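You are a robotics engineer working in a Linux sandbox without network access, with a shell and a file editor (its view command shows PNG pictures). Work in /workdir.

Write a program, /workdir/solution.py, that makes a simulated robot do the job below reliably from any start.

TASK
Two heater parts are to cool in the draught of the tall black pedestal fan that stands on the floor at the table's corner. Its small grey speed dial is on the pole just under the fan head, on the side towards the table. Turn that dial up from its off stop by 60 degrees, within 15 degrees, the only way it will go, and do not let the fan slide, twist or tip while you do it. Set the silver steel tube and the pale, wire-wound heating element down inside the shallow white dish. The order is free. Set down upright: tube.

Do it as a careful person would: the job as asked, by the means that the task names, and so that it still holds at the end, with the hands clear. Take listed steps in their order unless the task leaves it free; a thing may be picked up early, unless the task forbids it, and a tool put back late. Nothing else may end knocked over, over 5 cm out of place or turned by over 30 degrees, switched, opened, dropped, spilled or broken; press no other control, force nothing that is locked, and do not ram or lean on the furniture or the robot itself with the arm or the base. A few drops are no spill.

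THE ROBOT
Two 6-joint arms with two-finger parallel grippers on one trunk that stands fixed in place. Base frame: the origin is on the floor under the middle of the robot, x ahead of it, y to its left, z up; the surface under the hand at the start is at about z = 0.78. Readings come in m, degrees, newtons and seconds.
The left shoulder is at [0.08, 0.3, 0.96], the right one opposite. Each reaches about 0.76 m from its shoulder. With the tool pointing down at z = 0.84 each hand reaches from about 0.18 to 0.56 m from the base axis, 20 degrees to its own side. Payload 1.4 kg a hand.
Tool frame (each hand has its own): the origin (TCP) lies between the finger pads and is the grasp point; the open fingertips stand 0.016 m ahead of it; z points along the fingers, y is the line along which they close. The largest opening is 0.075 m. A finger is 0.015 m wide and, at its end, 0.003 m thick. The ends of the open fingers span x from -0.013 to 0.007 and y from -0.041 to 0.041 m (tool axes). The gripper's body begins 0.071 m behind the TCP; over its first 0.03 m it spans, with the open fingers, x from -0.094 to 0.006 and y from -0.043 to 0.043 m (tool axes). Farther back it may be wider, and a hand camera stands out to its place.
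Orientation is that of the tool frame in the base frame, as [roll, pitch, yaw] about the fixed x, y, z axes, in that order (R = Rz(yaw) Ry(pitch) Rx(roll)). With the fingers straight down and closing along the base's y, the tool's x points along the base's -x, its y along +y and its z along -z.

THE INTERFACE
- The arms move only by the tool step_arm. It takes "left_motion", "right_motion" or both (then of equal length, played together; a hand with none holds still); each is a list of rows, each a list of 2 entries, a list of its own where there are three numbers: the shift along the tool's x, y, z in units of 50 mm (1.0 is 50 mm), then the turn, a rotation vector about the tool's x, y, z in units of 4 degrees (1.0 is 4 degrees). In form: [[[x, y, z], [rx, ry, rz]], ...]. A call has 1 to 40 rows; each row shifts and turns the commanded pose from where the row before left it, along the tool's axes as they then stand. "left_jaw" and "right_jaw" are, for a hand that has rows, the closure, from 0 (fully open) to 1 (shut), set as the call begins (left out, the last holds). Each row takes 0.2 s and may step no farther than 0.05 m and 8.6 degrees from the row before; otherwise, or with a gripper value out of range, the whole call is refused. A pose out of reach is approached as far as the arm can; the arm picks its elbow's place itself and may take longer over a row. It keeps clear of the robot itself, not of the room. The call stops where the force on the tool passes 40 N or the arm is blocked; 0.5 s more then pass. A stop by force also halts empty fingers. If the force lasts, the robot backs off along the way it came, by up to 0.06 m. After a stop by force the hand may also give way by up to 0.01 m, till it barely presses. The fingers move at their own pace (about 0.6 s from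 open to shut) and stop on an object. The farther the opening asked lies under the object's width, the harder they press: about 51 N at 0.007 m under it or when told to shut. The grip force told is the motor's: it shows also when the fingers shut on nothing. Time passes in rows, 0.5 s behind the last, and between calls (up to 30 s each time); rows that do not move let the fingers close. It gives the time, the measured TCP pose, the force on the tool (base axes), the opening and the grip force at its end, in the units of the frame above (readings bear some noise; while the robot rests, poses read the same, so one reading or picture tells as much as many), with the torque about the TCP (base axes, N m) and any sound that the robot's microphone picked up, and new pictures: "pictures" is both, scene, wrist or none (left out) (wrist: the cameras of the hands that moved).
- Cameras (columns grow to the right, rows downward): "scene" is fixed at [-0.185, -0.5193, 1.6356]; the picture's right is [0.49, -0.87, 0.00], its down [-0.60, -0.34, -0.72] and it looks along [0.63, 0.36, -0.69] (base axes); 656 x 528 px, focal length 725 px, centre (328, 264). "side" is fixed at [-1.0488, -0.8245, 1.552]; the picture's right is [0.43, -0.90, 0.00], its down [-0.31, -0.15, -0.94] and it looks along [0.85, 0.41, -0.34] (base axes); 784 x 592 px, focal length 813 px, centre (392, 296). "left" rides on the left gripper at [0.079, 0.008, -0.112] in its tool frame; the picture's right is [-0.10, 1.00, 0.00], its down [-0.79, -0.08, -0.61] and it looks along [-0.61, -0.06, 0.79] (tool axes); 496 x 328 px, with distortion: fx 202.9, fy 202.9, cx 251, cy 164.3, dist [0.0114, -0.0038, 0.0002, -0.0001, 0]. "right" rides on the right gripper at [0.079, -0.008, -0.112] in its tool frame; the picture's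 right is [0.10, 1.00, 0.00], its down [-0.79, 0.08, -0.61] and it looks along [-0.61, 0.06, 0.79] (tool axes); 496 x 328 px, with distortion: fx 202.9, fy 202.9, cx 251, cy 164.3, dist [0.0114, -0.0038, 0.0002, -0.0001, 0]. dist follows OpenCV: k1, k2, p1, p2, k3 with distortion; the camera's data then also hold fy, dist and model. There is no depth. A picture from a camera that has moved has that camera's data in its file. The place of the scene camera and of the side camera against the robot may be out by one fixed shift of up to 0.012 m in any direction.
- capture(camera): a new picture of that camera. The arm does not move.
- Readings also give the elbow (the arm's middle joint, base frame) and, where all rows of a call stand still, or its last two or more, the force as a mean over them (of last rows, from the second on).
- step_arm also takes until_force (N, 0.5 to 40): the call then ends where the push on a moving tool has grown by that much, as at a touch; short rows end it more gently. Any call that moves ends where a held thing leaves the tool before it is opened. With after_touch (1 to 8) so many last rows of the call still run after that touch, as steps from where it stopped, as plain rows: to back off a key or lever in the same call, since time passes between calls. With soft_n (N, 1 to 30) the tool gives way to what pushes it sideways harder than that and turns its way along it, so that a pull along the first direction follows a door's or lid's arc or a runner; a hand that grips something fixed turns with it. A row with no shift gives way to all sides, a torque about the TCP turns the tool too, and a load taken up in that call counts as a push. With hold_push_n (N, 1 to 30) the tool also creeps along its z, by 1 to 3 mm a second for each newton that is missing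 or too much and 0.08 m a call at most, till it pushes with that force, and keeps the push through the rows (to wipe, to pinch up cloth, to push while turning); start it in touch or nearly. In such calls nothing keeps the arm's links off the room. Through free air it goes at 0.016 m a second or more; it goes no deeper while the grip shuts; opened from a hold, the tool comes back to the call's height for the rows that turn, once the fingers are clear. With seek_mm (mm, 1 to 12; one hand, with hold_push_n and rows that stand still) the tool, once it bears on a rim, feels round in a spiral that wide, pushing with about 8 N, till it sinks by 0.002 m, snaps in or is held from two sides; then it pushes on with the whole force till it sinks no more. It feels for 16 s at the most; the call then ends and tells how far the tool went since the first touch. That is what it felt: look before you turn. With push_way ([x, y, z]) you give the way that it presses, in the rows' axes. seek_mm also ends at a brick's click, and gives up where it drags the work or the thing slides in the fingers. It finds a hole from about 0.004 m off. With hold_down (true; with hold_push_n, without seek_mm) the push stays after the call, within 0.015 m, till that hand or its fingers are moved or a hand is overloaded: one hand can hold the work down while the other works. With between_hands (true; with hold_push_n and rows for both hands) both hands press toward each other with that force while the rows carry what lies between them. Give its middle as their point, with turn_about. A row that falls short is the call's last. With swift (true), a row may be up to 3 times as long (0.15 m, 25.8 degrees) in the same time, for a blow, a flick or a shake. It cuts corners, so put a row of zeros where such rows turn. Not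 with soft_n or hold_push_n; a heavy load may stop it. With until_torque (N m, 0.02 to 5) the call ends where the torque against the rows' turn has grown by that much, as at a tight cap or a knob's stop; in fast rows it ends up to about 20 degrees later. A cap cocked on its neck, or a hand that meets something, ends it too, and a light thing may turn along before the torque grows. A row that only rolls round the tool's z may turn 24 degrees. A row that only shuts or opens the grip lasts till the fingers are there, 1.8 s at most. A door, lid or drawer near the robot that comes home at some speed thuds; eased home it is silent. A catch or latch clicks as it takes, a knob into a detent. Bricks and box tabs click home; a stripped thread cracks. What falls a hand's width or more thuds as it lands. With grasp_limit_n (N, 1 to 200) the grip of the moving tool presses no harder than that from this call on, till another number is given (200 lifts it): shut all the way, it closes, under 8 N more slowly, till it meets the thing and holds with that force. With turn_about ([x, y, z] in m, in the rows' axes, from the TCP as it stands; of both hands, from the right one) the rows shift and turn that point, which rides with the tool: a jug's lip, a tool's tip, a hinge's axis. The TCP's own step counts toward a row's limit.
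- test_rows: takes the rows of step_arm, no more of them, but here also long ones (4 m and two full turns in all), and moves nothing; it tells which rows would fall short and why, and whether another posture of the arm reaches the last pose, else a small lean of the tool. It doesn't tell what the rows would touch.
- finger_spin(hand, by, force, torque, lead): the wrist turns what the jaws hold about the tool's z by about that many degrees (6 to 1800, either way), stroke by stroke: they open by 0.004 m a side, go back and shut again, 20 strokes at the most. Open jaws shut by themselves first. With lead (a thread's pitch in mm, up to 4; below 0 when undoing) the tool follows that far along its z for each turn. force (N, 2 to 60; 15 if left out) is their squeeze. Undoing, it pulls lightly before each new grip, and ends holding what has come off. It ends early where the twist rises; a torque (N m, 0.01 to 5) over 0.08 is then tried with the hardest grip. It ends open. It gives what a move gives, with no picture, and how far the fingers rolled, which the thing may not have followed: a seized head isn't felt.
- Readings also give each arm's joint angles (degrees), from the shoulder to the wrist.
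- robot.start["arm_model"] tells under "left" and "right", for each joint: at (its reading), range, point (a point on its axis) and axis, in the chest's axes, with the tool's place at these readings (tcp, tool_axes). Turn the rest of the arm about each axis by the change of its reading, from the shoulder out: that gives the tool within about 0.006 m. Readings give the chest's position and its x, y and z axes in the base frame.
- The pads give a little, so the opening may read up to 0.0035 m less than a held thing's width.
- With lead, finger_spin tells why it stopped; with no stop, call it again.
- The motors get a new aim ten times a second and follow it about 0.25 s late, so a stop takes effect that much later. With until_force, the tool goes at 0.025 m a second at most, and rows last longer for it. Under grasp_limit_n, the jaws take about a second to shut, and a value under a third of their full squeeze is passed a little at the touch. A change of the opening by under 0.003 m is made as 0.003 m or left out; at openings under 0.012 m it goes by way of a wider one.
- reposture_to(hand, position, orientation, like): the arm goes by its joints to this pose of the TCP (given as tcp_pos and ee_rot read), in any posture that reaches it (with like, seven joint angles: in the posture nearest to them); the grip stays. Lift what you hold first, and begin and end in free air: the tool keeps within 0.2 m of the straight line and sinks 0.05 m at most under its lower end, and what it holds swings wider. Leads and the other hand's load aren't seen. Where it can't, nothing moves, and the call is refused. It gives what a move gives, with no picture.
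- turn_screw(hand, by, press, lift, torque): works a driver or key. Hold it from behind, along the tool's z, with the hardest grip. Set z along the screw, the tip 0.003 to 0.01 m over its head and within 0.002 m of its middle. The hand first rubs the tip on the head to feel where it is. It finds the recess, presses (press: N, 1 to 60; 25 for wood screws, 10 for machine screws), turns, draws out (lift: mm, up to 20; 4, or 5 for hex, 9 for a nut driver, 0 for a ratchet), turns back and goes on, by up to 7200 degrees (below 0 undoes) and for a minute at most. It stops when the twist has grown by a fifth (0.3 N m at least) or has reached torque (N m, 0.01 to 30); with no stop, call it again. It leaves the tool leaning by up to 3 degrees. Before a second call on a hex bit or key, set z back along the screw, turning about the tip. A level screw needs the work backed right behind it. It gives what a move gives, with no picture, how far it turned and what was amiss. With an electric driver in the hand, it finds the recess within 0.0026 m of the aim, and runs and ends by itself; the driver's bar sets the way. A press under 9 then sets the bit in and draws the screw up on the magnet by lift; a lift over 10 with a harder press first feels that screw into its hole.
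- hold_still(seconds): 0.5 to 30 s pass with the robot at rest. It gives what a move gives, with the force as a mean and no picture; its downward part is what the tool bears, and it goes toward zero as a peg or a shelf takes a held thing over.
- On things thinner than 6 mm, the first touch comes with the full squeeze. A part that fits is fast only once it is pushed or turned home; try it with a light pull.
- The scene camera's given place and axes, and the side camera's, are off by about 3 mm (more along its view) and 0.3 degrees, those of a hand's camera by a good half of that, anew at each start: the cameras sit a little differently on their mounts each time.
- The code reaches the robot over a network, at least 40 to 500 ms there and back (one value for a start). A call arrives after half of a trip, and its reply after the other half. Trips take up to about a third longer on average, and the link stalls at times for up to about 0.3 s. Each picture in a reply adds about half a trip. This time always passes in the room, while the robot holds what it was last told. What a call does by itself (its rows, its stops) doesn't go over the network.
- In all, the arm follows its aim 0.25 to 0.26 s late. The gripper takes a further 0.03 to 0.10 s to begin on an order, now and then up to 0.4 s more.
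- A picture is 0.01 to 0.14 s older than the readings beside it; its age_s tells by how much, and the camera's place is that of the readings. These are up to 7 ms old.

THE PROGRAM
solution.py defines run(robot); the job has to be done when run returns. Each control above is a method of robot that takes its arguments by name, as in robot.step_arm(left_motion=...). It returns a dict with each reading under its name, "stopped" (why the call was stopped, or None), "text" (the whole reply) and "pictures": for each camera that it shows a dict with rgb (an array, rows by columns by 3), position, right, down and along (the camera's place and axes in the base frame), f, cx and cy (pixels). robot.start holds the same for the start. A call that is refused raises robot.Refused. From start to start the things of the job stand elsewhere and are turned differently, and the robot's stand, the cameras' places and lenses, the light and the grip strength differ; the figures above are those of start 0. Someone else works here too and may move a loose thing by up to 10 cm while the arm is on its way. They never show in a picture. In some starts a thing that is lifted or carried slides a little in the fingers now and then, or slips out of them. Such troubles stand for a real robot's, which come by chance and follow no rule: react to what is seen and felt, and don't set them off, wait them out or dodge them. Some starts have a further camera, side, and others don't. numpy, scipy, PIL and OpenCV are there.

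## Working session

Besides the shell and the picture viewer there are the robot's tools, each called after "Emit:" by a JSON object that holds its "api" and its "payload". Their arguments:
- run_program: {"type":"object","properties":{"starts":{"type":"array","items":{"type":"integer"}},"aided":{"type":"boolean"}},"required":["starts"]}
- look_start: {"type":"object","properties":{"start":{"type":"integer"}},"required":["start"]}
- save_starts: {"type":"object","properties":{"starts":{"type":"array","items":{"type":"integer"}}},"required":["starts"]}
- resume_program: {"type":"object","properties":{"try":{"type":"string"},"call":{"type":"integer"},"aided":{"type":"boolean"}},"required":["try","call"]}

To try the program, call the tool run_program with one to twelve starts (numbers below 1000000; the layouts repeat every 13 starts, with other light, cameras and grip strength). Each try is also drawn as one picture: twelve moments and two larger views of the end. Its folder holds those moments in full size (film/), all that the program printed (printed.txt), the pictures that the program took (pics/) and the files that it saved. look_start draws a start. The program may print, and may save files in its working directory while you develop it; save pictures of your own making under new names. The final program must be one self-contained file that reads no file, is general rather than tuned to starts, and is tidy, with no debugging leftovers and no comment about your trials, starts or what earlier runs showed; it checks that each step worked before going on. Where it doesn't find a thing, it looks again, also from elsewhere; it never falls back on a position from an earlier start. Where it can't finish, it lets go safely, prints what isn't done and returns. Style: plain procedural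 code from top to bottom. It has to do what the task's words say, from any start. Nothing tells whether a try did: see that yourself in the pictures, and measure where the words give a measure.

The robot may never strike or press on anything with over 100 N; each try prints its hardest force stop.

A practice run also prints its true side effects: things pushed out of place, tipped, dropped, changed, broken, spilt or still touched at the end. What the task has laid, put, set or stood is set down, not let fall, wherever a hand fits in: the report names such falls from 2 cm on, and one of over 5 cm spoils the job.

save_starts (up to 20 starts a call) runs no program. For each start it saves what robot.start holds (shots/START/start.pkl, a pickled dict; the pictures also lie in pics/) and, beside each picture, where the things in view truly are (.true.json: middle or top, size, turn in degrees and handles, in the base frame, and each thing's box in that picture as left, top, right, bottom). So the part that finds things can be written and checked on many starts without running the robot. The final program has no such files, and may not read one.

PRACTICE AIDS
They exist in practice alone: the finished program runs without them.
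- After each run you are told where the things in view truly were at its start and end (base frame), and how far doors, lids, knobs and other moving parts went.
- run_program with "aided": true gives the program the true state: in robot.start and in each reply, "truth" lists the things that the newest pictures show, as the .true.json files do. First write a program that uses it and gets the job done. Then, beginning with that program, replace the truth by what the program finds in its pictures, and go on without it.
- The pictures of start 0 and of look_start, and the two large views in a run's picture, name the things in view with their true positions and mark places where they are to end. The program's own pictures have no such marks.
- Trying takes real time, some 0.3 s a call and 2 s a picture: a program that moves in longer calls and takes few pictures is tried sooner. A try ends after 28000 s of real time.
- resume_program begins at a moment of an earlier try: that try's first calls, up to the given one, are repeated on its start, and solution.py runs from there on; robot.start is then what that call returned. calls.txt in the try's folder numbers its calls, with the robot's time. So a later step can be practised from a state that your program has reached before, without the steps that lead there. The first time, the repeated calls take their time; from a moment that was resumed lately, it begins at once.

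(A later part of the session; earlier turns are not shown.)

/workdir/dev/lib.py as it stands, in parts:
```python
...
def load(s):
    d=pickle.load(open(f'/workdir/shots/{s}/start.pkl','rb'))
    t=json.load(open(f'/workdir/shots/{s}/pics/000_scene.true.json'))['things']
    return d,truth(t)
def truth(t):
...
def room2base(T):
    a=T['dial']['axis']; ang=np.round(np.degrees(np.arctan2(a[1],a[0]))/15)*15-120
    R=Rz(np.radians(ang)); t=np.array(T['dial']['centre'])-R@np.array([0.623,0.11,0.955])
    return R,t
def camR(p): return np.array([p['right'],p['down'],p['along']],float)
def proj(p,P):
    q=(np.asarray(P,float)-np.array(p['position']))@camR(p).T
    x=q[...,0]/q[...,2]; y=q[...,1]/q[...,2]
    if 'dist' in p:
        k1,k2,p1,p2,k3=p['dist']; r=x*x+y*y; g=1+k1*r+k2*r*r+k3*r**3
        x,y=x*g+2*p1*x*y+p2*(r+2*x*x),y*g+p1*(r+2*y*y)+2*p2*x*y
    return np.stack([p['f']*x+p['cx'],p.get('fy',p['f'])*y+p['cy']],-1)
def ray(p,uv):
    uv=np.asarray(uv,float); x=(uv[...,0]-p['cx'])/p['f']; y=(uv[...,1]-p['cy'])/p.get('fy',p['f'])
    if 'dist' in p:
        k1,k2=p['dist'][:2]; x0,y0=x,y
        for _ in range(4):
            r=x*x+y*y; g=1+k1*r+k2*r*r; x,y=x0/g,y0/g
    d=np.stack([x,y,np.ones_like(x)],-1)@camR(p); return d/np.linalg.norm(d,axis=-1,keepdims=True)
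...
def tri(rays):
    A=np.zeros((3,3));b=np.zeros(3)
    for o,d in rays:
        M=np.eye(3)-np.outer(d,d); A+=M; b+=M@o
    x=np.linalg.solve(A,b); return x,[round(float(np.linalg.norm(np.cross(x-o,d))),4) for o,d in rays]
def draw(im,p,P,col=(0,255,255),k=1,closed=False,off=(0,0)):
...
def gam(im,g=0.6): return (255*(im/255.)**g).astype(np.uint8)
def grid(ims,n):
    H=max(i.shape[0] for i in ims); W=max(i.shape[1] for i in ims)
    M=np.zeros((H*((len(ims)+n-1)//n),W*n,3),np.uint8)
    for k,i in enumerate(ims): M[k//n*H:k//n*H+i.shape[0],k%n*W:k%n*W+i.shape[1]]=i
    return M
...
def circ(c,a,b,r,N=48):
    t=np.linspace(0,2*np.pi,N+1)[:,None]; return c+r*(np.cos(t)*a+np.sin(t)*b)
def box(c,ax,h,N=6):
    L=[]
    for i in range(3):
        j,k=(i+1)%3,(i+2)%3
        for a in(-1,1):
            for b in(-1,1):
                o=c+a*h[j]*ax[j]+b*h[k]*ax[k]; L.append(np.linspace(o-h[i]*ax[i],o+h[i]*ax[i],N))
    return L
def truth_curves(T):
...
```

View /workdir/v/m1.png

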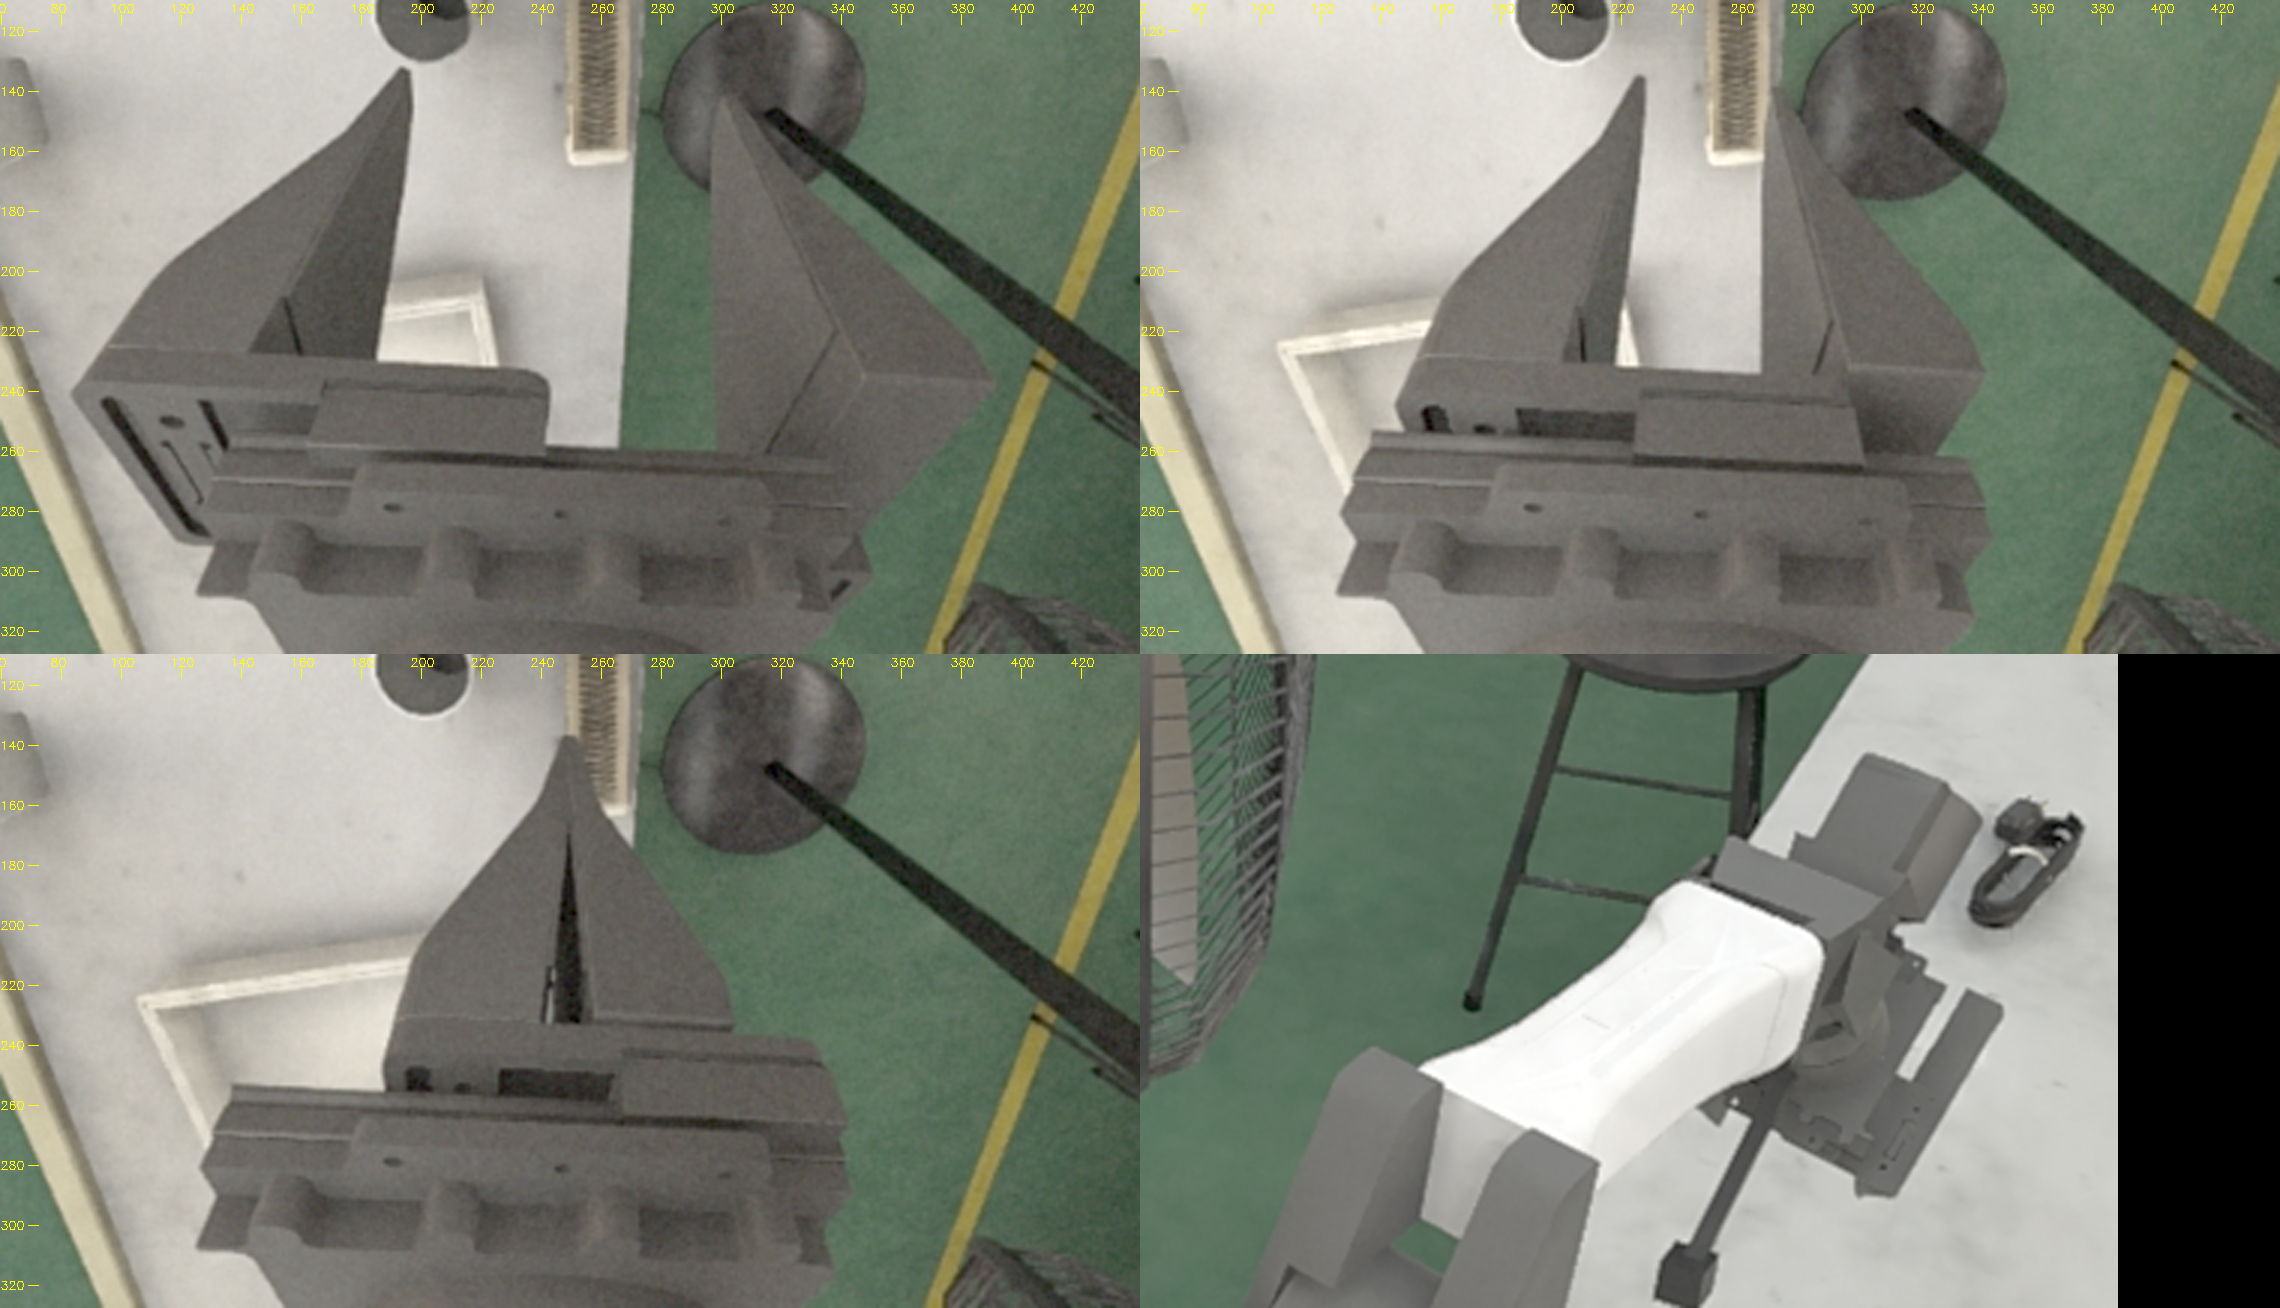

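```bash
cd /workdir/dev; cat > g2.py <<'E'
from lib import *
from scipy.spatial.transform import Rotation as Ro
np.set_printoptions(precision=4,suppress=True)
L=pickle.load(open('../runs/002_start0/log.pkl','rb'))
rs=[L[-1],L[-3],L[-2]]
def T(uvs,sg):
    rays=[]
    for r,uv in zip(rs,uvs):
        if uv is None: continue
        p=r['pictures']['right'];R=Ro.from_euler('xyz',r['right_ee_rot'],degrees=True).as_matrix()
        o=R.T@(p['position']-r['right_tcp_pos']); o[1]-=sg*r['right_width']/2
        rays.append((o,R.T@ray(p,uv)))
    return tri(rays)
print('Ltip',T([(194.5,132),(226,135),(248,137)],-1))
print('Lcorner',T([(84,241),(145,245),(187,249)],-1))
print('Lcorner2',T([(96,225),(153,228),(191,232)],-1))
print('Rcorner',T([(391,236),(341,233),(304,233)],1))
print('Rinner',T([(348,234),(296,232),(258,230)],1))
print('L rack end',T([(242,238),(298,241),(335,243)],-1))
E
python3 g2.py; cat > g3.py <<'E'
from lib import *
from scipy.spatial.transform import Rotation as Ro
ims=[]
for s,cam,h in [(6,'scene','right'),(6,'side','right'),(19,'scene','right'),(19,'side','right'),(10,'scene','right'),(16,'scene','right'),(9,'scene','left'),(14,'scene','right')]:
    d,T=load(s);p=d['pictures'][cam]
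    R=Ro.from_euler('xyz',d[h+'_ee_rot'],degrees=True).as_matrix(); t=np.array(d[h+'_tcp_pos'])
    c=proj(p,t+R@[-0.02,0,-0.11]); dist=np.linalg.norm(t-p['position']); w=int(0.18/dist*p['f']); k=560/(2*w)
    M=np.array([[k,0,-(c[0]-w)*k+(k-1)/2],[0,k,-(c[1]-w)*k+(k-1)/2]])
    im=cv2.warpAffine(gam(p['rgb'][:,:,::-1],0.55),M,(560,560),flags=cv2.INTER_CUBIC)
    I=np.eye(3)
    C=box(np.array([-0.044,0,-0.075]),I,[0.05,0.07,0.015])+box(np.array([0.079,-0.008,-0.112]),I,[0.012,0.012,0.012])+[np.array([[0.005,s_*0.0375,0.016],[-0.094,s_*0.0375,-0.06]]) for s_ in(-1,1)]+[circ(np.array([-0.044,0,z]),I[0],I[1],0.033) for z in(-0.1,-0.166)]+box(np.array([-0.044-0.03,0,-0.166]),I,[0.06,0.033,0.033])
    for cc in C: draw(im,p,cc@R.T+t,(0,255,255),k,off=c-w)
    ims.append(im)
cv2.imwrite('../v/m1.png',grid(ims,4))
E
python3 g3.py
```

```text
Ltip (array([ 0.0064, -0.0028,  0.0134]), [0.0003, 0.0004, 0.0002])
Lcorner (array([ 0.0049, -0.0248, -0.0707]), [0.0005, 0.0004, 0.0005])
Lcorner2 (array([ 0.0043, -0.0251, -0.0631]), [0.0003, 0.0003, 0.0004])
Rcorner (array([ 0.0085,  0.0215, -0.0632]), [0.0004, 0.0005, 0.0006])
Rinner (array([ 0.0088,  0.0023, -0.0638]), [0.0004, 0.0004, 0.0003])
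L rack end (array([ 0.0076,  0.0333, -0.0672]), [0.0, 0.0001, 0.0001])
```

View /workdir/v/m1.png

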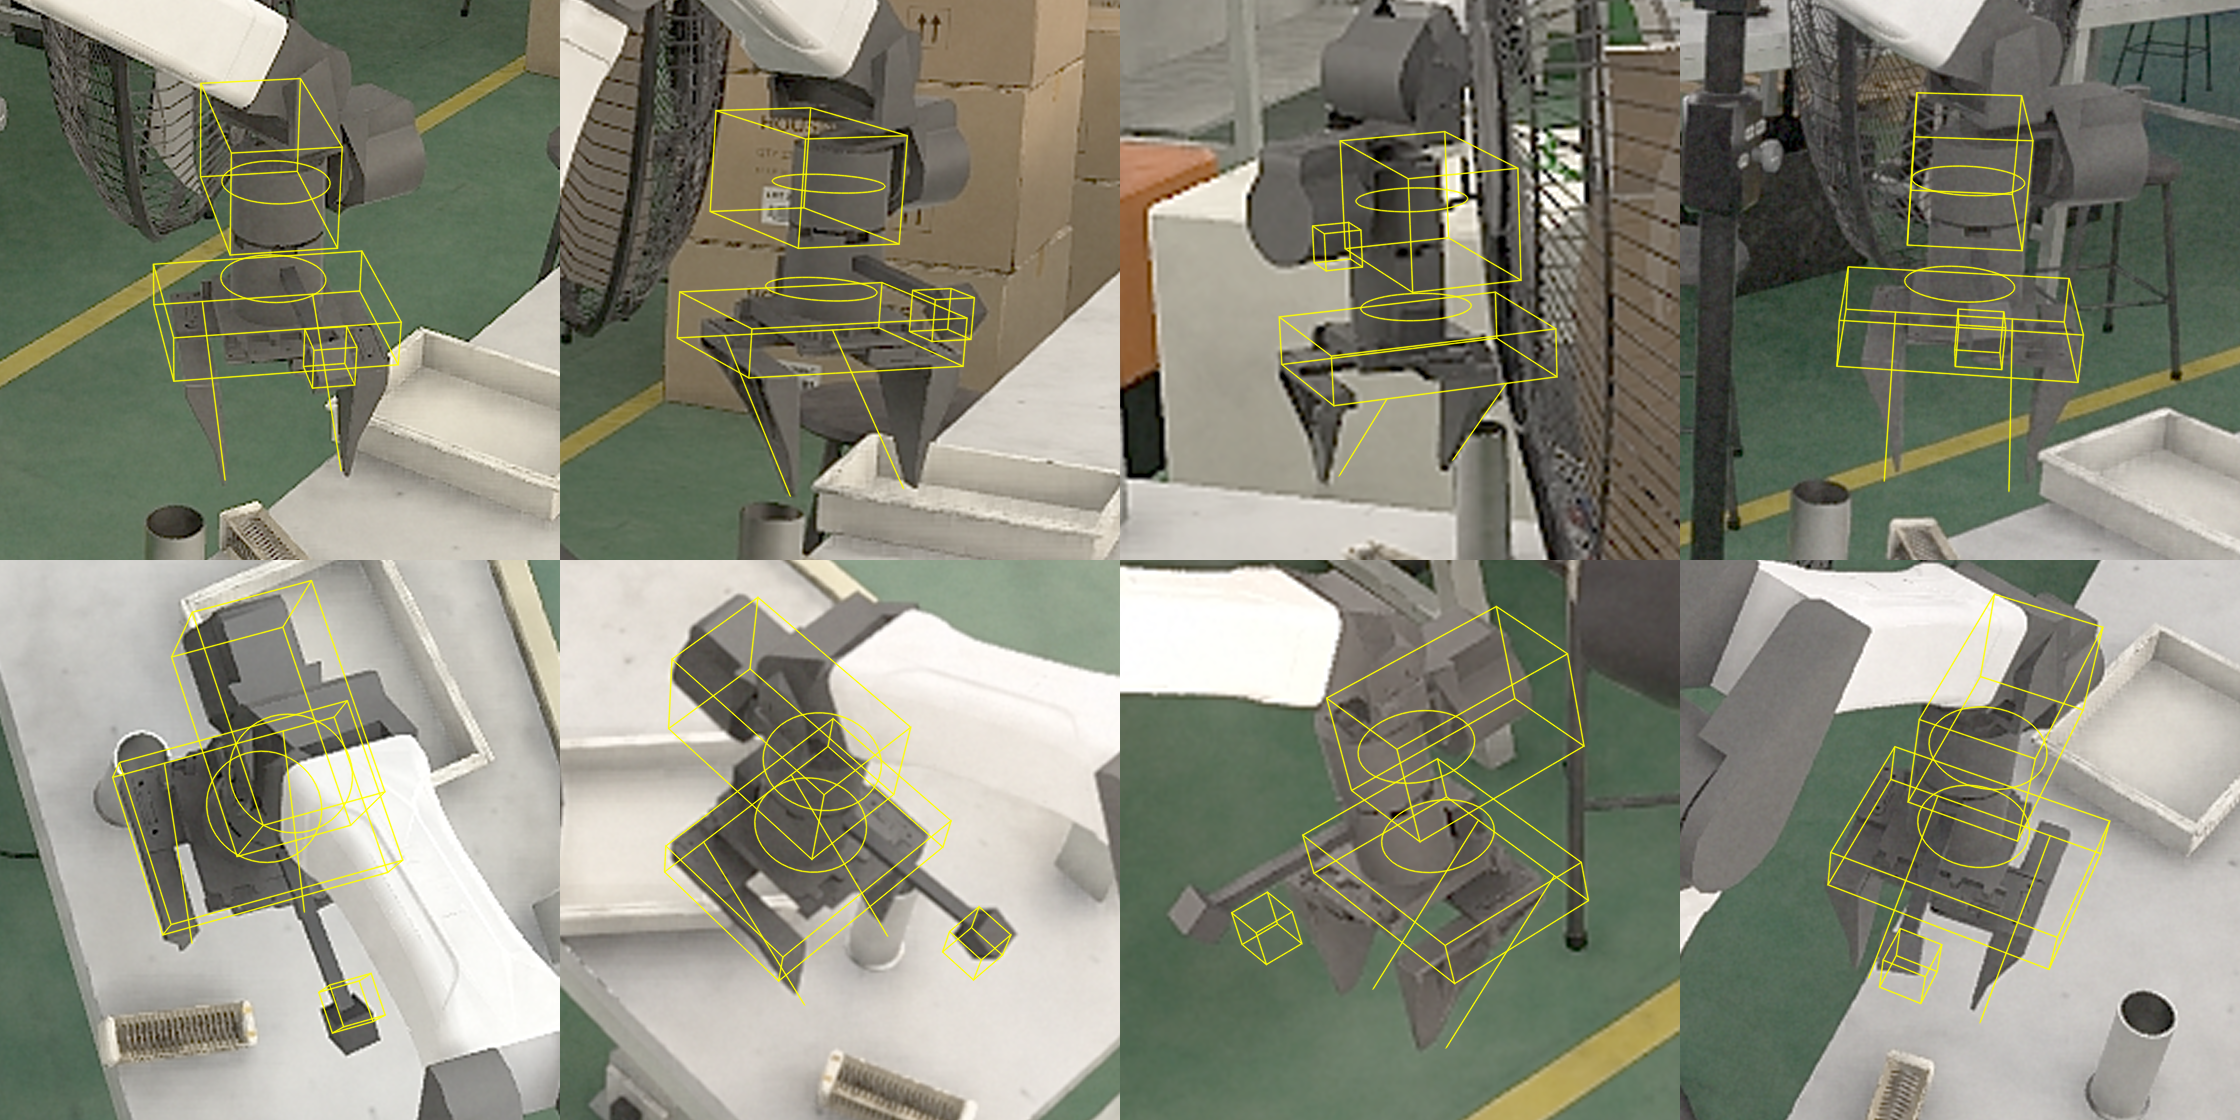

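```bash
cd /workdir/dev
python3 - <<'E'
from lib import *
L=pickle.load(open('../runs/002_start0/log.pkl','rb'))
print(L[3]['truth']); print(L[-1]['truth']); print(L[3]['pictures']['right'].keys())
ims=[]
for r in L[1:10]:
    p=r['pictures']['right']; im=gam(p['rgb'][:,:,::-1],0.8).copy()
    for c in truth_curves(truth(r['truth'])):
        q=(c-p['position'])@camR(p).T; c=c[np.hypot(q[:,0],q[:,1])<1.7*q[:,2]]
        if len(c)>1: draw(im,p,c,(255,0,255))
    ims.append(im)
cv2.imwrite('../v/m1.png',grid(ims,3))
E
cat ../runs/002_start0/pics/010_right.json; ls ../runs/002_start0/film | head -30
```

```text
[{'name': 'second line fan speed dial', 'centre': [0.623, 0.11, 0.955], 'handles': [[0.625, 0.107, 0.955]], 'moves': 'turns', 'axis': [-0.5, 0.87, 0.0], 'pivot': [0.616, 0.123, 0.955], 'now': 0.0, 'shut_open': [0.0, 180.0]}, {'name': 'returned heating element', 'centre': [0.329, -0.287, 0.795], 'size': [0.1, 0.031, 0.031], 'yaw': 2.0, 'tilt': 0, 'foot_top_z': [0.78, 0.811]}, {'name': 'counting dish', 'top': [0.539, -0.433, 0.784], 'size': [0.168, 0.128], 'yaw': 97.0}, {'name': 'sample heater tube', 'centre': [0.292, -0.361, 0.827], 'size': [0.039, 0.037, 0.095], 'yaw': 96.0, 'tilt': 0, 'foot_top_z': [0.78, 0.875]}, {'name': 'counting dish', 'centre': [0.539, -0.433, 0.797], 'size': [0.18, 0.14, 0.035], 'yaw': 97.0, 'tilt': 0, 'foot_top_z': [0.78, 0.815]}]
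[{'name': 'second line fan speed dial', 'centre': [0.623, 0.11, 0.955], 'handles': [[0.625, 0.107, 0.955]], 'moves': 'turns', 'axis': [-0.5, 0.87, 0.0], 'pivot': [0.616, 0.123, 0.955], 'now': 0.0, 'shut_open': [0.0, 180.0]}, {'name': 'returned heating element', 'centre': [0.329, -0.287, 0.795], 'size': [0.1, 0.031, 0.031], 'yaw': 2.0, 'tilt': 0, 'foot_top_z': [0.78, 0.811]}, {'name': 'counting dish', 'top': [0.539, -0.433, 0.784], 'size': [0.168, 0.128], 'yaw': 97.0}, {'name': 'sample heater tube', 'centre': [0.292, -0.361, 0.827], 'size': [0.039, 0.037, 0.095], 'yaw': 96.0, 'tilt': 0, 'foot_top_z': [0.78, 0.875]}, {'name': 'counting dish', 'centre': [0.539, -0.433, 0.797], 'size': [0.18, 0.14, 0.035], 'yaw': 97.0, 'tilt': 0, 'foot_top_z': [0.78, 0.815]}]
dict_keys(['position', 'right', 'down', 'along', 'f', 'cx', 'cy', 'fy', 'dist', 'model', 'age_s', 'rgb'])
{"position": [0.3674, -0.4322, 1.0793], "right": [-0.9055, 0.4244, 0.0089], "down": [0.3413, 0.7154, 0.6097], "along": [0.2524, 0.555, -0.7926], "f": 202.9, "cx": 251.0, "cy": 164.3, "fy": 202.9, "dist": [0.0114, -0.0038, 0.0002, -0.0001, 0], "model": "radial", "age_s": 0.105}00_0s.png
01_5s.png
02_7s.png
03_11s.png
04_16s.png
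05_21s.png
06_28s.png
07_32s.png
08_36s.png
09_39s.png
10_45s.png
11_48s.png
```

View /workdir/v/m1.png

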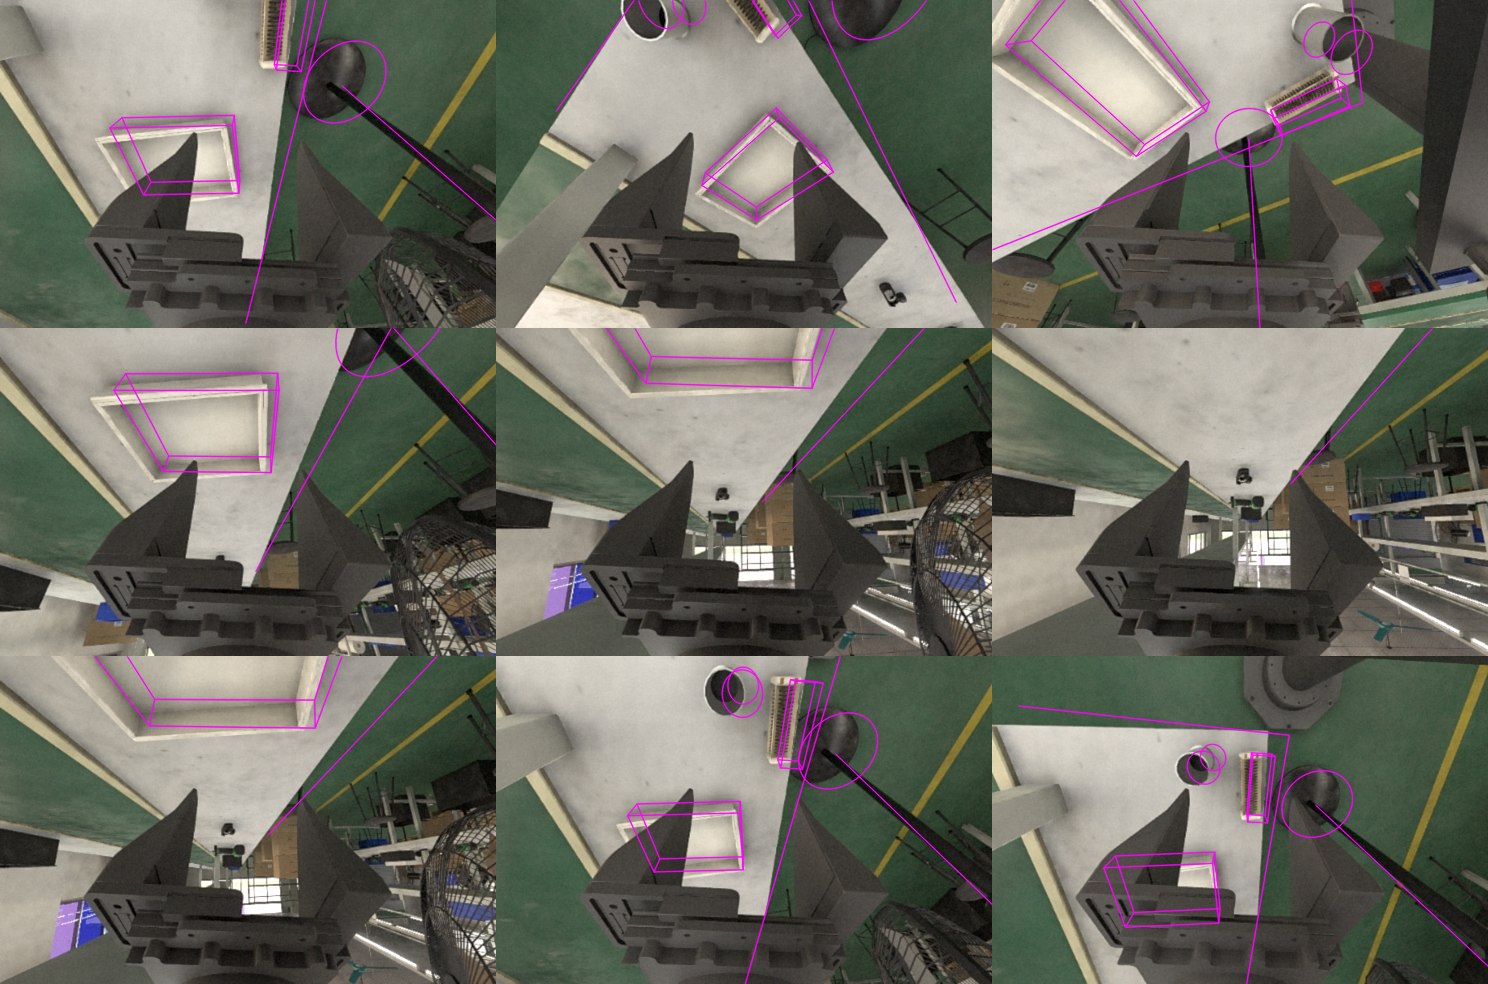

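```bash
cd /workdir/dev; cat > core.py <<'E'
import numpy as np
import cv2
from scipy.spatial.transform import Rotation

# ---------------------------------------------------------------- geometry

X, Y, Z = np.eye(3)
TABLE_Z = 0.78


def turn(axis, angle):
    """Rotation matrices about a unit axis; the angle (degrees) may be an array."""
    a = np.radians(np.asarray(angle, float))[..., None, None]
    k = np.cross(np.eye(3), axis)
    return np.eye(3) + np.sin(a) * k + (1 - np.cos(a)) * (k @ k)


def frame(rot, pos):
    rot, pos = np.asarray(rot, float), np.asarray(pos, float)
    out = np.zeros(np.broadcast_shapes(rot.shape[:-2], pos.shape[:-1]) + (4, 4))
    out[..., :3, :3], out[..., :3, 3], out[..., 3, 3] = rot, pos, 1
    return out


def shift(pos):
    return frame(np.eye(3), pos)


def flat(x, y, yaw, z=TABLE_Z):
    """The frame of something that stands on a level surface."""
    return frame(turn(Z, yaw), np.stack(np.broadcast_arrays(x, y, z), -1))


def inverse(pose):
    rot = np.swapaxes(pose[..., :3, :3], -1, -2)
    return frame(rot, -(rot @ pose[..., :3, 3:])[..., 0])


def carry(pose, points):
    return points @ np.swapaxes(pose[..., :3, :3], -1, -2) + pose[..., None, :3, 3]


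def rotvec(rot):
    return Rotation.from_matrix(rot).as_rotvec()


def rotmat(vec):
    return Rotation.from_rotvec(vec).as_matrix()


def yaw_of(pose):
    return np.degrees(np.arctan2(pose[..., 1, 0], pose[..., 0, 0]))


def unit(v):
    return v / np.maximum(np.linalg.norm(v, axis=-1, keepdims=True), 1e-12)


def between(a, b, s):
    """Poses at the fractions s of the straight way from a to b."""
    s = np.asarray(s, float)[:, None]
    vec = rotvec(a[:3, :3].T @ b[:3, :3])
    return frame(a[:3, :3] @ rotmat(s * vec), a[:3, 3] + s * (b[:3, 3] - a[:3, 3]))


def apart(a, b):
    """Distance (m) and angle (degrees) between poses."""
    cos = ((a[..., :3, :3] * b[..., :3, :3]).sum((-1, -2)) - 1) / 2
    return np.linalg.norm(a[..., :3, 3] - b[..., :3, 3], axis=-1), np.degrees(np.arccos(np.clip(cos, -1, 1)))


def combos(*values):
    return [g.ravel() for g in np.meshgrid(*values, indexing="ij")]


# ---------------------------------------------------------------- the arms

HANDS = ("right", "left")
SIDE = {"right": -1, "left": 1}
UPPER_ARM, FOREARM, FOREARM_OFFSET, WRIST_LINK = 0.264, 0.245, 0.06, 0.074
WRIST_TO_TCP = np.array([0.044, 0, 0.1663])
JOINT_LOW = np.array([-145, -88, 14, -88, -88, -118.0])
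JOINT_HIGH = np.array([145, 118, 175, 88, 88, 118.0])
FULL_OPENING = 0.075


def arm_base(hand):
    return np.array([0.06, 0.3 * SIDE[hand], 0.96])


def link_frames(hand, q):
    """Frames of upper arm, forearm, wrist link and tool for joint angles q (the right arm's signs)."""
    q = np.moveaxis(np.asarray(q, float), -1, 0)
    upper = frame(turn(Z, q[0]), arm_base(hand)) @ frame(turn(Y, q[1]), 0.02 * X)
    fore = upper @ frame(turn(Y, q[2]), UPPER_ARM * Z)
    wrist = fore @ frame(turn(Y, q[3]), FOREARM * Z - FOREARM_OFFSET * X) @ shift(WRIST_LINK * Z)
    tool = wrist @ frame(turn(X, q[4]) @ turn(Z, q[5]), 0 * Z) @ shift(WRIST_TO_TCP)
    return upper, fore, wrist, tool


def solve_joints(hand, pose):
    """Joint angles for tool poses, and how many degrees they keep from the limits (below 0: out of reach)."""
    rot = pose[..., :3, :3]
    w = pose[..., :3, 3] - rot @ WRIST_TO_TCP - arm_base(hand)
    q1 = np.degrees(np.arctan2(w[..., 1], w[..., 0]))
    m = turn(Z, -q1) @ rot
    pitch = np.arctan2(m[..., 0, 2], m[..., 2, 2]) % (2 * np.pi)
    out = np.hypot(w[..., 0], w[..., 1]) - 0.02 - WRIST_LINK * np.sin(pitch)
    up = w[..., 2] - WRIST_LINK * np.cos(pitch)
    fore = np.hypot(FOREARM, FOREARM_OFFSET)
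    bend = np.arccos(np.clip((out ** 2 + up ** 2 - UPPER_ARM ** 2 - fore ** 2) / (2 * UPPER_ARM * fore), -1, 1))
    q2 = np.arctan2(out, up) - np.arctan2(fore * np.sin(bend), UPPER_ARM + fore * np.cos(bend))
    q3 = bend + np.arctan2(FOREARM_OFFSET, FOREARM)
    q = np.degrees(np.stack([np.radians(q1), q2, q3, pitch - q2 - q3, -np.arcsin(np.clip(m[..., 1, 2], -1, 1)),
                             np.arctan2(m[..., 1, 0], m[..., 1, 1])], -1))
    return q, np.minimum(q - JOINT_LOW, JOINT_HIGH - q).min(-1)


def beads(a, b, n):
    return np.linspace(np.array(a, float), np.array(b, float), n)


def hand_balls(hand, opening):
    """Balls (x, y, z, radius) in the tool frame that cover the gripper."""
    balls = [beads([-0.044, 0, -0.1, 0.034], [-0.044, 0, -0.166, 0.036], 3),
             beads([0.0, 0.008 * SIDE[hand], -0.12, 0.009], [0.06, 0.008 * SIDE[hand], -0.124, 0.009], 4),
             [[0.087, 0.008 * SIDE[hand], -0.122, 0.018]]]
    for s in (-1, 1):
        y = opening / 2
        balls += [beads([-0.005, s * 0.031, -0.076, 0.015], [-0.082, s * 0.031, -0.076, 0.015], 4),
                  beads([-0.003, s * (y + 0.012), -0.066, 0.013], [-0.082, s * (y + 0.012), -0.066, 0.013], 4),
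                  beads([0.003, s * (y + 0.001), 0.013, 0.003], [-0.002, s * (y + 0.009), -0.046, 0.01], 7),
                  beads([-0.006, s * (y + 0.001), 0.011, 0.003], [-0.058, s * (y + 0.009), -0.048, 0.01], 7)]
    return np.vstack(balls + [[[-0.005, 0, -0.076, 0.015], [-0.082, 0, -0.076, 0.015]]])


LINK_BALLS = (beads([0, 0, 0.05, 0.045], [0, 0, UPPER_ARM, 0.052], 5),
              beads([-FOREARM_OFFSET, 0, 0.03, 0.05], [-FOREARM_OFFSET, 0, FOREARM, 0.042], 6),
              np.array([[-0.03, 0, -0.05, 0.036], [-0.04, 0, 0, 0.036], [-0.07, 0, 0, 0.038]]))


def body_balls(hand, q, opening, load=None):
    """Centres and radii of the balls that cover an arm, its gripper and its load."""
    tool_balls = hand_balls(hand, opening) if load is None else np.vstack([hand_balls(hand, opening), load])
    parts = LINK_BALLS + (tool_balls,)
    centres = [carry(f, b[:, :3]) for f, b in zip(link_frames(hand, q), parts)]
    return np.concatenate(centres, -2), np.concatenate([b[:, 3] for b in parts])


# ---------------------------------------------------------------- obstacles: (shape, frame, size, extra room)

DIAL_Z, DIAL_OUT, DIAL_RADIUS = 0.955, 0.056, 0.014
HEAD_Z = 1.18
TUBE_RADIUS, TUBE_HEIGHT = 0.0175, 0.095
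ELEMENT_HALF = np.array([0.05, 0.0155, 0.0155])
DISH_HALF, DISH_HEIGHT, DISH_WALL, DISH_FLOOR = np.array([0.09, 0.07]), 0.035, 0.006, 0.004


def block(pose, low, high, room=0.0):
    low, high = np.array(low, float), np.array(high, float)
    return "block", pose @ shift((low + high) / 2), (high - low) / 2, room


def rod(pose, radius, low, high, room=0.0):
    return "rod", pose @ shift((low + high) / 2 * Z), np.array([radius, (high - low) / 2]), room


def fan_obstacles(fan, room):
    """The fan's frame is on the floor under the pole, with x the way that it blows."""
    head = fan @ frame(turn(Y, 90), HEAD_Z * Z)
    return [rod(fan, 0.02, 0, HEAD_Z, room), block(fan, [-0.033, -0.036, 0.89], [0.033, 0.036, 1.03], room),
            rod(head, 0.072, -0.13, 0.14, room), ("cage", head @ shift(0.215 * Z), None, room)]


def bench_obstacles(bench, room):
    """The bench's frame is at the corner of its top, with x along the edge that faces the fan."""
    return [block(bench, [0, -1.2, -0.8], [2.5, 0, 0]), block(bench, [0.075, -0.353, 0], [0.115, -0.313, 1.2], room),
            block(bench, [0, -0.9, 0.48], [2.5, -0.335, 0.55], room)]


def thing_obstacles(name, pose, room):
    if name == "tube":
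        return [rod(pose, TUBE_RADIUS + 0.001, 0, TUBE_HEIGHT, room)]
    if name == "element":
        return [block(pose, -ELEMENT_HALF * [1, 1, 0], ELEMENT_HALF * [1, 1, 2], room)]
    (a, b), w, h = DISH_HALF, DISH_WALL, DISH_HEIGHT
    return [block(pose, [-a, -b, 0], [a, w - b, h], room), block(pose, [-a, b - w, 0], [a, b, h], room),
            block(pose, [-a, -b, 0], [w - a, b, h], room), block(pose, [a - w, -b, 0], [a, b, h], room)]


ROBOT_OBSTACLES = [block(np.eye(4), [-0.1, -0.43, 0.81], [0.155, 0.43, 0.87], 0.005),
                   rod(shift([-0.02, 0, 0]), 0.05, 0, 1.7, 0.02)]


def distance(obstacle, points):
    shape, pose, size, room = obstacle
    p = (points - pose[:3, 3]) @ pose[:3, :3]
    if shape == "balls":
        return (np.linalg.norm(p[..., None, :] - size[:, :3], axis=-1) - size[:, 3]).min(-1) - room
    if shape == "block":
        d = np.abs(p) - size
    else:
        d = np.stack([np.hypot(p[..., 0], p[..., 1]), np.abs(p[..., 2])], -1)
        if shape == "rod":
            d = d - size
        else:
            depth = np.interp(d[..., 0], [0.1, 0.2, 0.25, 0.28, 0.3], [0.08, 0.06, 0.045, 0.03, 0.01])
            d = d - np.stack([np.full_like(depth, 0.3), depth], -1)
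    return np.linalg.norm(np.maximum(d, 0), axis=-1) + np.minimum(d.max(-1), 0) - room


def gap(obstacles, centres, radii):
    return np.min([(distance(o, centres) - radii).min(-1) for o in obstacles], axis=0)


def clearance(hand, q, opening, obstacles, load=None):
    return gap(obstacles, *body_balls(hand, q, opening, load))


def plan_joint_path(hand, start, goal, opening, obstacles, load=None, wish=0.03):
    """Tool poses along a clear way through joint space, by up to two random waypoints; None if there is none."""
    weight = np.array([1, 1, 0.8, 0.5, 0.4, 0.25]) / 120
    least = min(clearance(hand, np.array([start, goal]), opening, obstacles, load).min() - 0.002, 0.005)

    def cost(a, b):
        a, b = np.broadcast_arrays(np.atleast_2d(a), np.atleast_2d(b))
        length = np.linalg.norm((b - a) * weight, axis=-1)
        free = clearance(hand, np.linspace(a, b, 24), opening, obstacles, load)
        near = (np.maximum(1 - free / wish, 0) ** 2).mean(0)
        return np.where(free.min(0) < least, np.inf, length * (1 + 10 * near))

    rng = np.random.default_rng(1)
    via = start + rng.random((400, 1)) * (goal - start) + rng.normal(size=(400, 6)) * rng.random((400, 1)) * 40
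    via = np.clip(via, JOINT_LOW + 8, JOINT_HIGH - 8)
    via = np.vstack([(start + goal) / 2, via[clearance(hand, via, opening, obstacles, load) > wish / 2][:120]])
    first, last = cost(start, via), cost(via, goal)
    i, j = combos(np.argsort(first + 0.8 * np.linalg.norm((via - goal) * weight, axis=1))[:10],
                  np.argsort(last + 0.8 * np.linalg.norm((via - start) * weight, axis=1))[:10])
    total = np.r_[first + last, first[i] + cost(via[i], via[j]) + last[j] + 0.05]
    i, j = np.r_[np.arange(len(via)), i], np.r_[np.arange(len(via)), j]
    best = np.argmin(total)
    if not np.isfinite(total[best]):
        return None
    stops = [start, via[i[best]], via[j[best]], goal]
    return link_frames(hand, np.vstack([np.linspace(a, b, 40) for a, b in zip(stops, stops[1:])]))[3]


# ---------------------------------------------------------------- moving

STILL = [[0.0, 0.0, 0.0], [0.0, 0.0, 0.0]]


def read_pose(reply, hand):
    rot = Rotation.from_euler("xyz", reply[hand + "_ee_rot"], degrees=True).as_matrix()
    return frame(rot, reply[hand + "_tcp_pos"])


def pose_now(job, hand):
    return read_pose(job["reply"], hand)


def joints_now(job, hand):
    return solve_joints(hand, pose_now(job, hand))[0]


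def opening_now(job, hand):
    return job["reply"][hand + "_width"]


def send(job, hand, poses, **options):
    """Command the poses one a row, and keep track of the commanded pose. Returns why the arm stopped, or None."""
    rows, last = [], job["command"][hand]
    for pose in poses:
        step = inverse(last) @ pose
        rows.append([(step[:3, 3] / 0.05).tolist(), (np.degrees(rotvec(step[:3, :3])) / 4).tolist()])
        last = pose
    if "opening" in options:
        options[hand + "_jaw"] = float(np.clip(1 - options.pop("opening") / FULL_OPENING, 0, 1))
    job["reply"] = reply = job["robot"].step_arm(**{hand + "_motion": rows}, **options)
    lost = reply["stopped"] or apart(last, pose_now(job, hand))[0] > 0.03
    job["command"][hand] = pose_now(job, hand) if lost else last
    return reply["stopped"]


def follow(job, hand, poses, speed=0.1, **options):
    """Go through the poses at the given speed (m/s), with a soft start and stop."""
    poses = np.concatenate([job["command"][hand][None], poses])
    metres, degrees = apart(poses[:-1], poses[1:])
    way = np.r_[0, np.cumsum(np.maximum(metres, degrees * 0.0035) + 1e-9)]
    count = int(np.ceil(way[-1] / (speed * 0.2))) + 2
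    ramp = np.minimum(np.minimum(np.arange(count), np.arange(count)[::-1]) + 0.7, 2)
    marks = np.minimum(np.cumsum(ramp) / ramp.sum() * way[-1], way[-1])
    index = np.clip(np.searchsorted(way, marks) - 1, 0, len(poses) - 2)
    rows = [between(poses[i], poses[i + 1], [(m - way[i]) / (way[i + 1] - way[i])])[0] for i, m in zip(index, marks)]
    for first in range(0, count, 40):
        stopped = send(job, hand, rows[first:first + 40], **options)
        if stopped:
            return stopped
    return None


def wait(job, hand, rows=1, **options):
    return send(job, hand, [job["command"][hand]] * rows, **options)


def settle(job, hand, goal, within=0.0015, tries=4):
    """Lead the command on until the soft arm has come to the goal."""
    for _ in range(tries):
        now, command = pose_now(job, hand), job["command"][hand]
        metres, degrees = apart(now, goal)
        if metres < within and degrees < 1.2:
            break
        aim = frame(goal[:3, :3] @ now[:3, :3].T @ command[:3, :3], command[:3, 3] + goal[:3, 3] - now[:3, 3])
        if follow(job, hand, aim[None], 0.05):
            break
    return apart(pose_now(job, hand), goal)[0]
E
cat > dialplan.py <<'E'
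from core import *
from lib import load, room2base
def truth_world(T):
    R,t=room2base(T); B=frame(R,t)
    n=R@np.array([0.5,-0.8660254,0]); D=np.array(T['dial']['centre']); pole=D-0.053*n
    W={'fan':flat(pole[0],pole[1],np.degrees(np.arctan2(n[1],n[0])),0.0),'bench':B@flat(0.25,-0.252,0.)}
    for k in('tube','element','dish'):
        c=T[k]['centre']; W[k]=flat(c[0],c[1],T[k]['yaw'],T[k]['foot_top_z'][0])
    return W
def dial_pose(fan,phi,skew,flip,side,off=0.0,depth=0.0):
    # side=+1: hand on the fan's -y side, pointing +y.  phi: elevation of the hand. skew>0: hand further out
    z=np.array([0,side,0.]); x=np.array([flip,0,0.]); R0=np.array([x,np.cross(z,x),z]).T
    R=turn(X,-side*np.asarray(phi))@turn(Z,side*np.asarray(skew))@R0
    return fan@frame(R,np.array([DIAL_OUT+off,0,DIAL_Z]))@shift(depth*Z)
if __name__=='__main__':
  for s in [0,1,2,3,4,5,6,7,8]:
    d,T=load(s); W=truth_world(T)
    obs=fan_obstacles(W['fan'],0)+bench_obstacles(W['bench'],0)+ROBOT_OBSTACLES
    for h in HANDS:
        for flip in(1,-1):
            for skew in([-10,0,10] if flip<0 else [20,30,40,50]):
                ph=np.arange(-60,70,5.)
                P=dial_pose(W['fan'],ph,skew,flip,1)
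                q,m=solve_joints(h,P); c=clearance(h,q,0.045,obs)
                ok=(m>3)&(c>0.003)
                if ok.any(): print(s,h,'flip',flip,'skew',skew,'range',ph[ok].min(),ph[ok].max(),'clear',np.round(c[ok][::2]*1000).astype(int),'q',q[ok][ok.sum()//2].round())
E
python3 dialplan.py
```

```text
0 right flip -1 skew -10 range -25.0 25.0 clear [4 7 8 8 7 4] q [ 36.  58.  81. -49.  16.  90.]
0 right flip -1 skew 0 range -40.0 0.0 clear [13 13 12  8  4] q [ 33.  74.  70. -74.   3.  89.]
0 right flip -1 skew 10 range -35.0 -35.0 clear [3] q [ 30.  93.  40. -78. -10.  90.]
0 left flip -1 skew -10 range -15.0 20.0 clear [7 8 8 7] q [-34.  53.  84. -39. -54.  82.]
0 left flip -1 skew 0 range -10.0 0.0 clear [8 4] q [-35.  66.  72. -60. -65. 101.]
1 right flip -1 skew -10 range -10.0 25.0 clear [7 9 7 7] q [ 29.  36. 111. -48.   9.  90.]
1 right flip -1 skew 0 range -10.0 0.0 clear [8 4] q [ 25.  47. 111. -73.  -5.  90.]
1 left flip -1 skew -10 range -10.0 15.0 clear [7 9 7] q [-46.  58.  73. -29. -66.  78.]
1 left flip -1 skew 0 range -5.0 0.0 clear [6] q [-47.  68.  59. -38. -77.  90.]
2 right flip -1 skew -10 range -20.0 25.0 clear [7 7 9 7 7] q [ 40.  48.  95. -48.  20.  91.]
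2 right flip -1 skew 0 range -20.0 0.0 clear [12  8  4] q [ 36.  58.  93. -71.   6.  89.]
2 left flip -1 skew -10 range -10.0 20.0 clear [7 9 7 7] q [-38.  45.  99. -45. -57.  81.]
2 left flip -1 skew 0 range -10.0 0.0 clear [8 4] q [-39.  59.  88. -70. -68. 103.]
3 right flip -1 skew -10 range -25.0 25.0 clear [4 7 8 8 7 4] q [ 40.  65.  67. -42.  20.  90.]
3 right flip -1 skew 0 range -30.0 0.0 clear [13 12  8  4] q [ 37.  76.  60. -61.   7.  88.]
3 left flip -1 skew -10 range -10.0 25.0 clear [7 9 7 7] q [-29.  45.  92. -33. -48.  77.]
3 left flip -1 skew 0 range -10.0 0.0 clear [8 4] q [-31.  60.  83. -64. -60.  99.]
4 right flip -1 skew -10 range -20.0 25.0 clear [7 7 9 7 7] q [ 31.  50.  91. -46.  11.  90.]
4 right flip -1 skew 0 range -25.0 0.0 clear [14 10  6] q [ 28.  61.  87. -68.  -2.  90.]
4 right flip -1 skew 10 range -45.0 -45.0 clear [7] q [ 25. 106.  20. -82. -13.  93.]
4 left flip -1 skew -10 range -15.0 20.0 clear [7 8 8 7] q [-39.  59.  72. -31. -58.  81.]
4 left flip -1 skew 0 range -10.0 0.0 clear [8 4] q [-39.  74.  55. -53. -69. 103.]
5 left flip -1 skew -10 range -20.0 20.0 clear [7 7 9 7 7] q [ -9.  71.  53. -34. -29.  90.]
5 left flip -1 skew 0 range -10.0 0.0 clear [8 4] q [-11.  85.  30. -32. -41.  94.]
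6 right flip -1 skew -10 range -10.0 25.0 clear [7 9 7 7] q [-20.  35. 114. -49.   5.  89.]
6 right flip -1 skew 0 range -10.0 0.0 clear [8 4] q [-24.  46. 113. -74.  -9.  91.]
7 left flip -1 skew -10 range -20.0 25.0 clear [7 7 9 7 7] q [-25.  68.  55. -26. -44.  84.]
7 left flip -1 skew 0 range -5.0 0.0 clear [6] q [-26.  81.  33. -24. -56.  90.]
8 right flip -1 skew -10 range -15.0 15.0 clear [7 8 8 7] q [ 37.  77.  42. -29.  17.  90.]
8 right flip -1 skew 0 range -15.0 0.0 clear [10  6] q [ 34.  81.  39. -35.   4.  90.]
8 left flip -1 skew -10 range -20.0 25.0 clear [7 7 9 7 7] q [-27.  56.  78. -37. -47.  84.]
8 left flip -1 skew 0 range -15.0 0.0 clear [10  6] q [-28.  69.  64. -53. -58.  98.]
```

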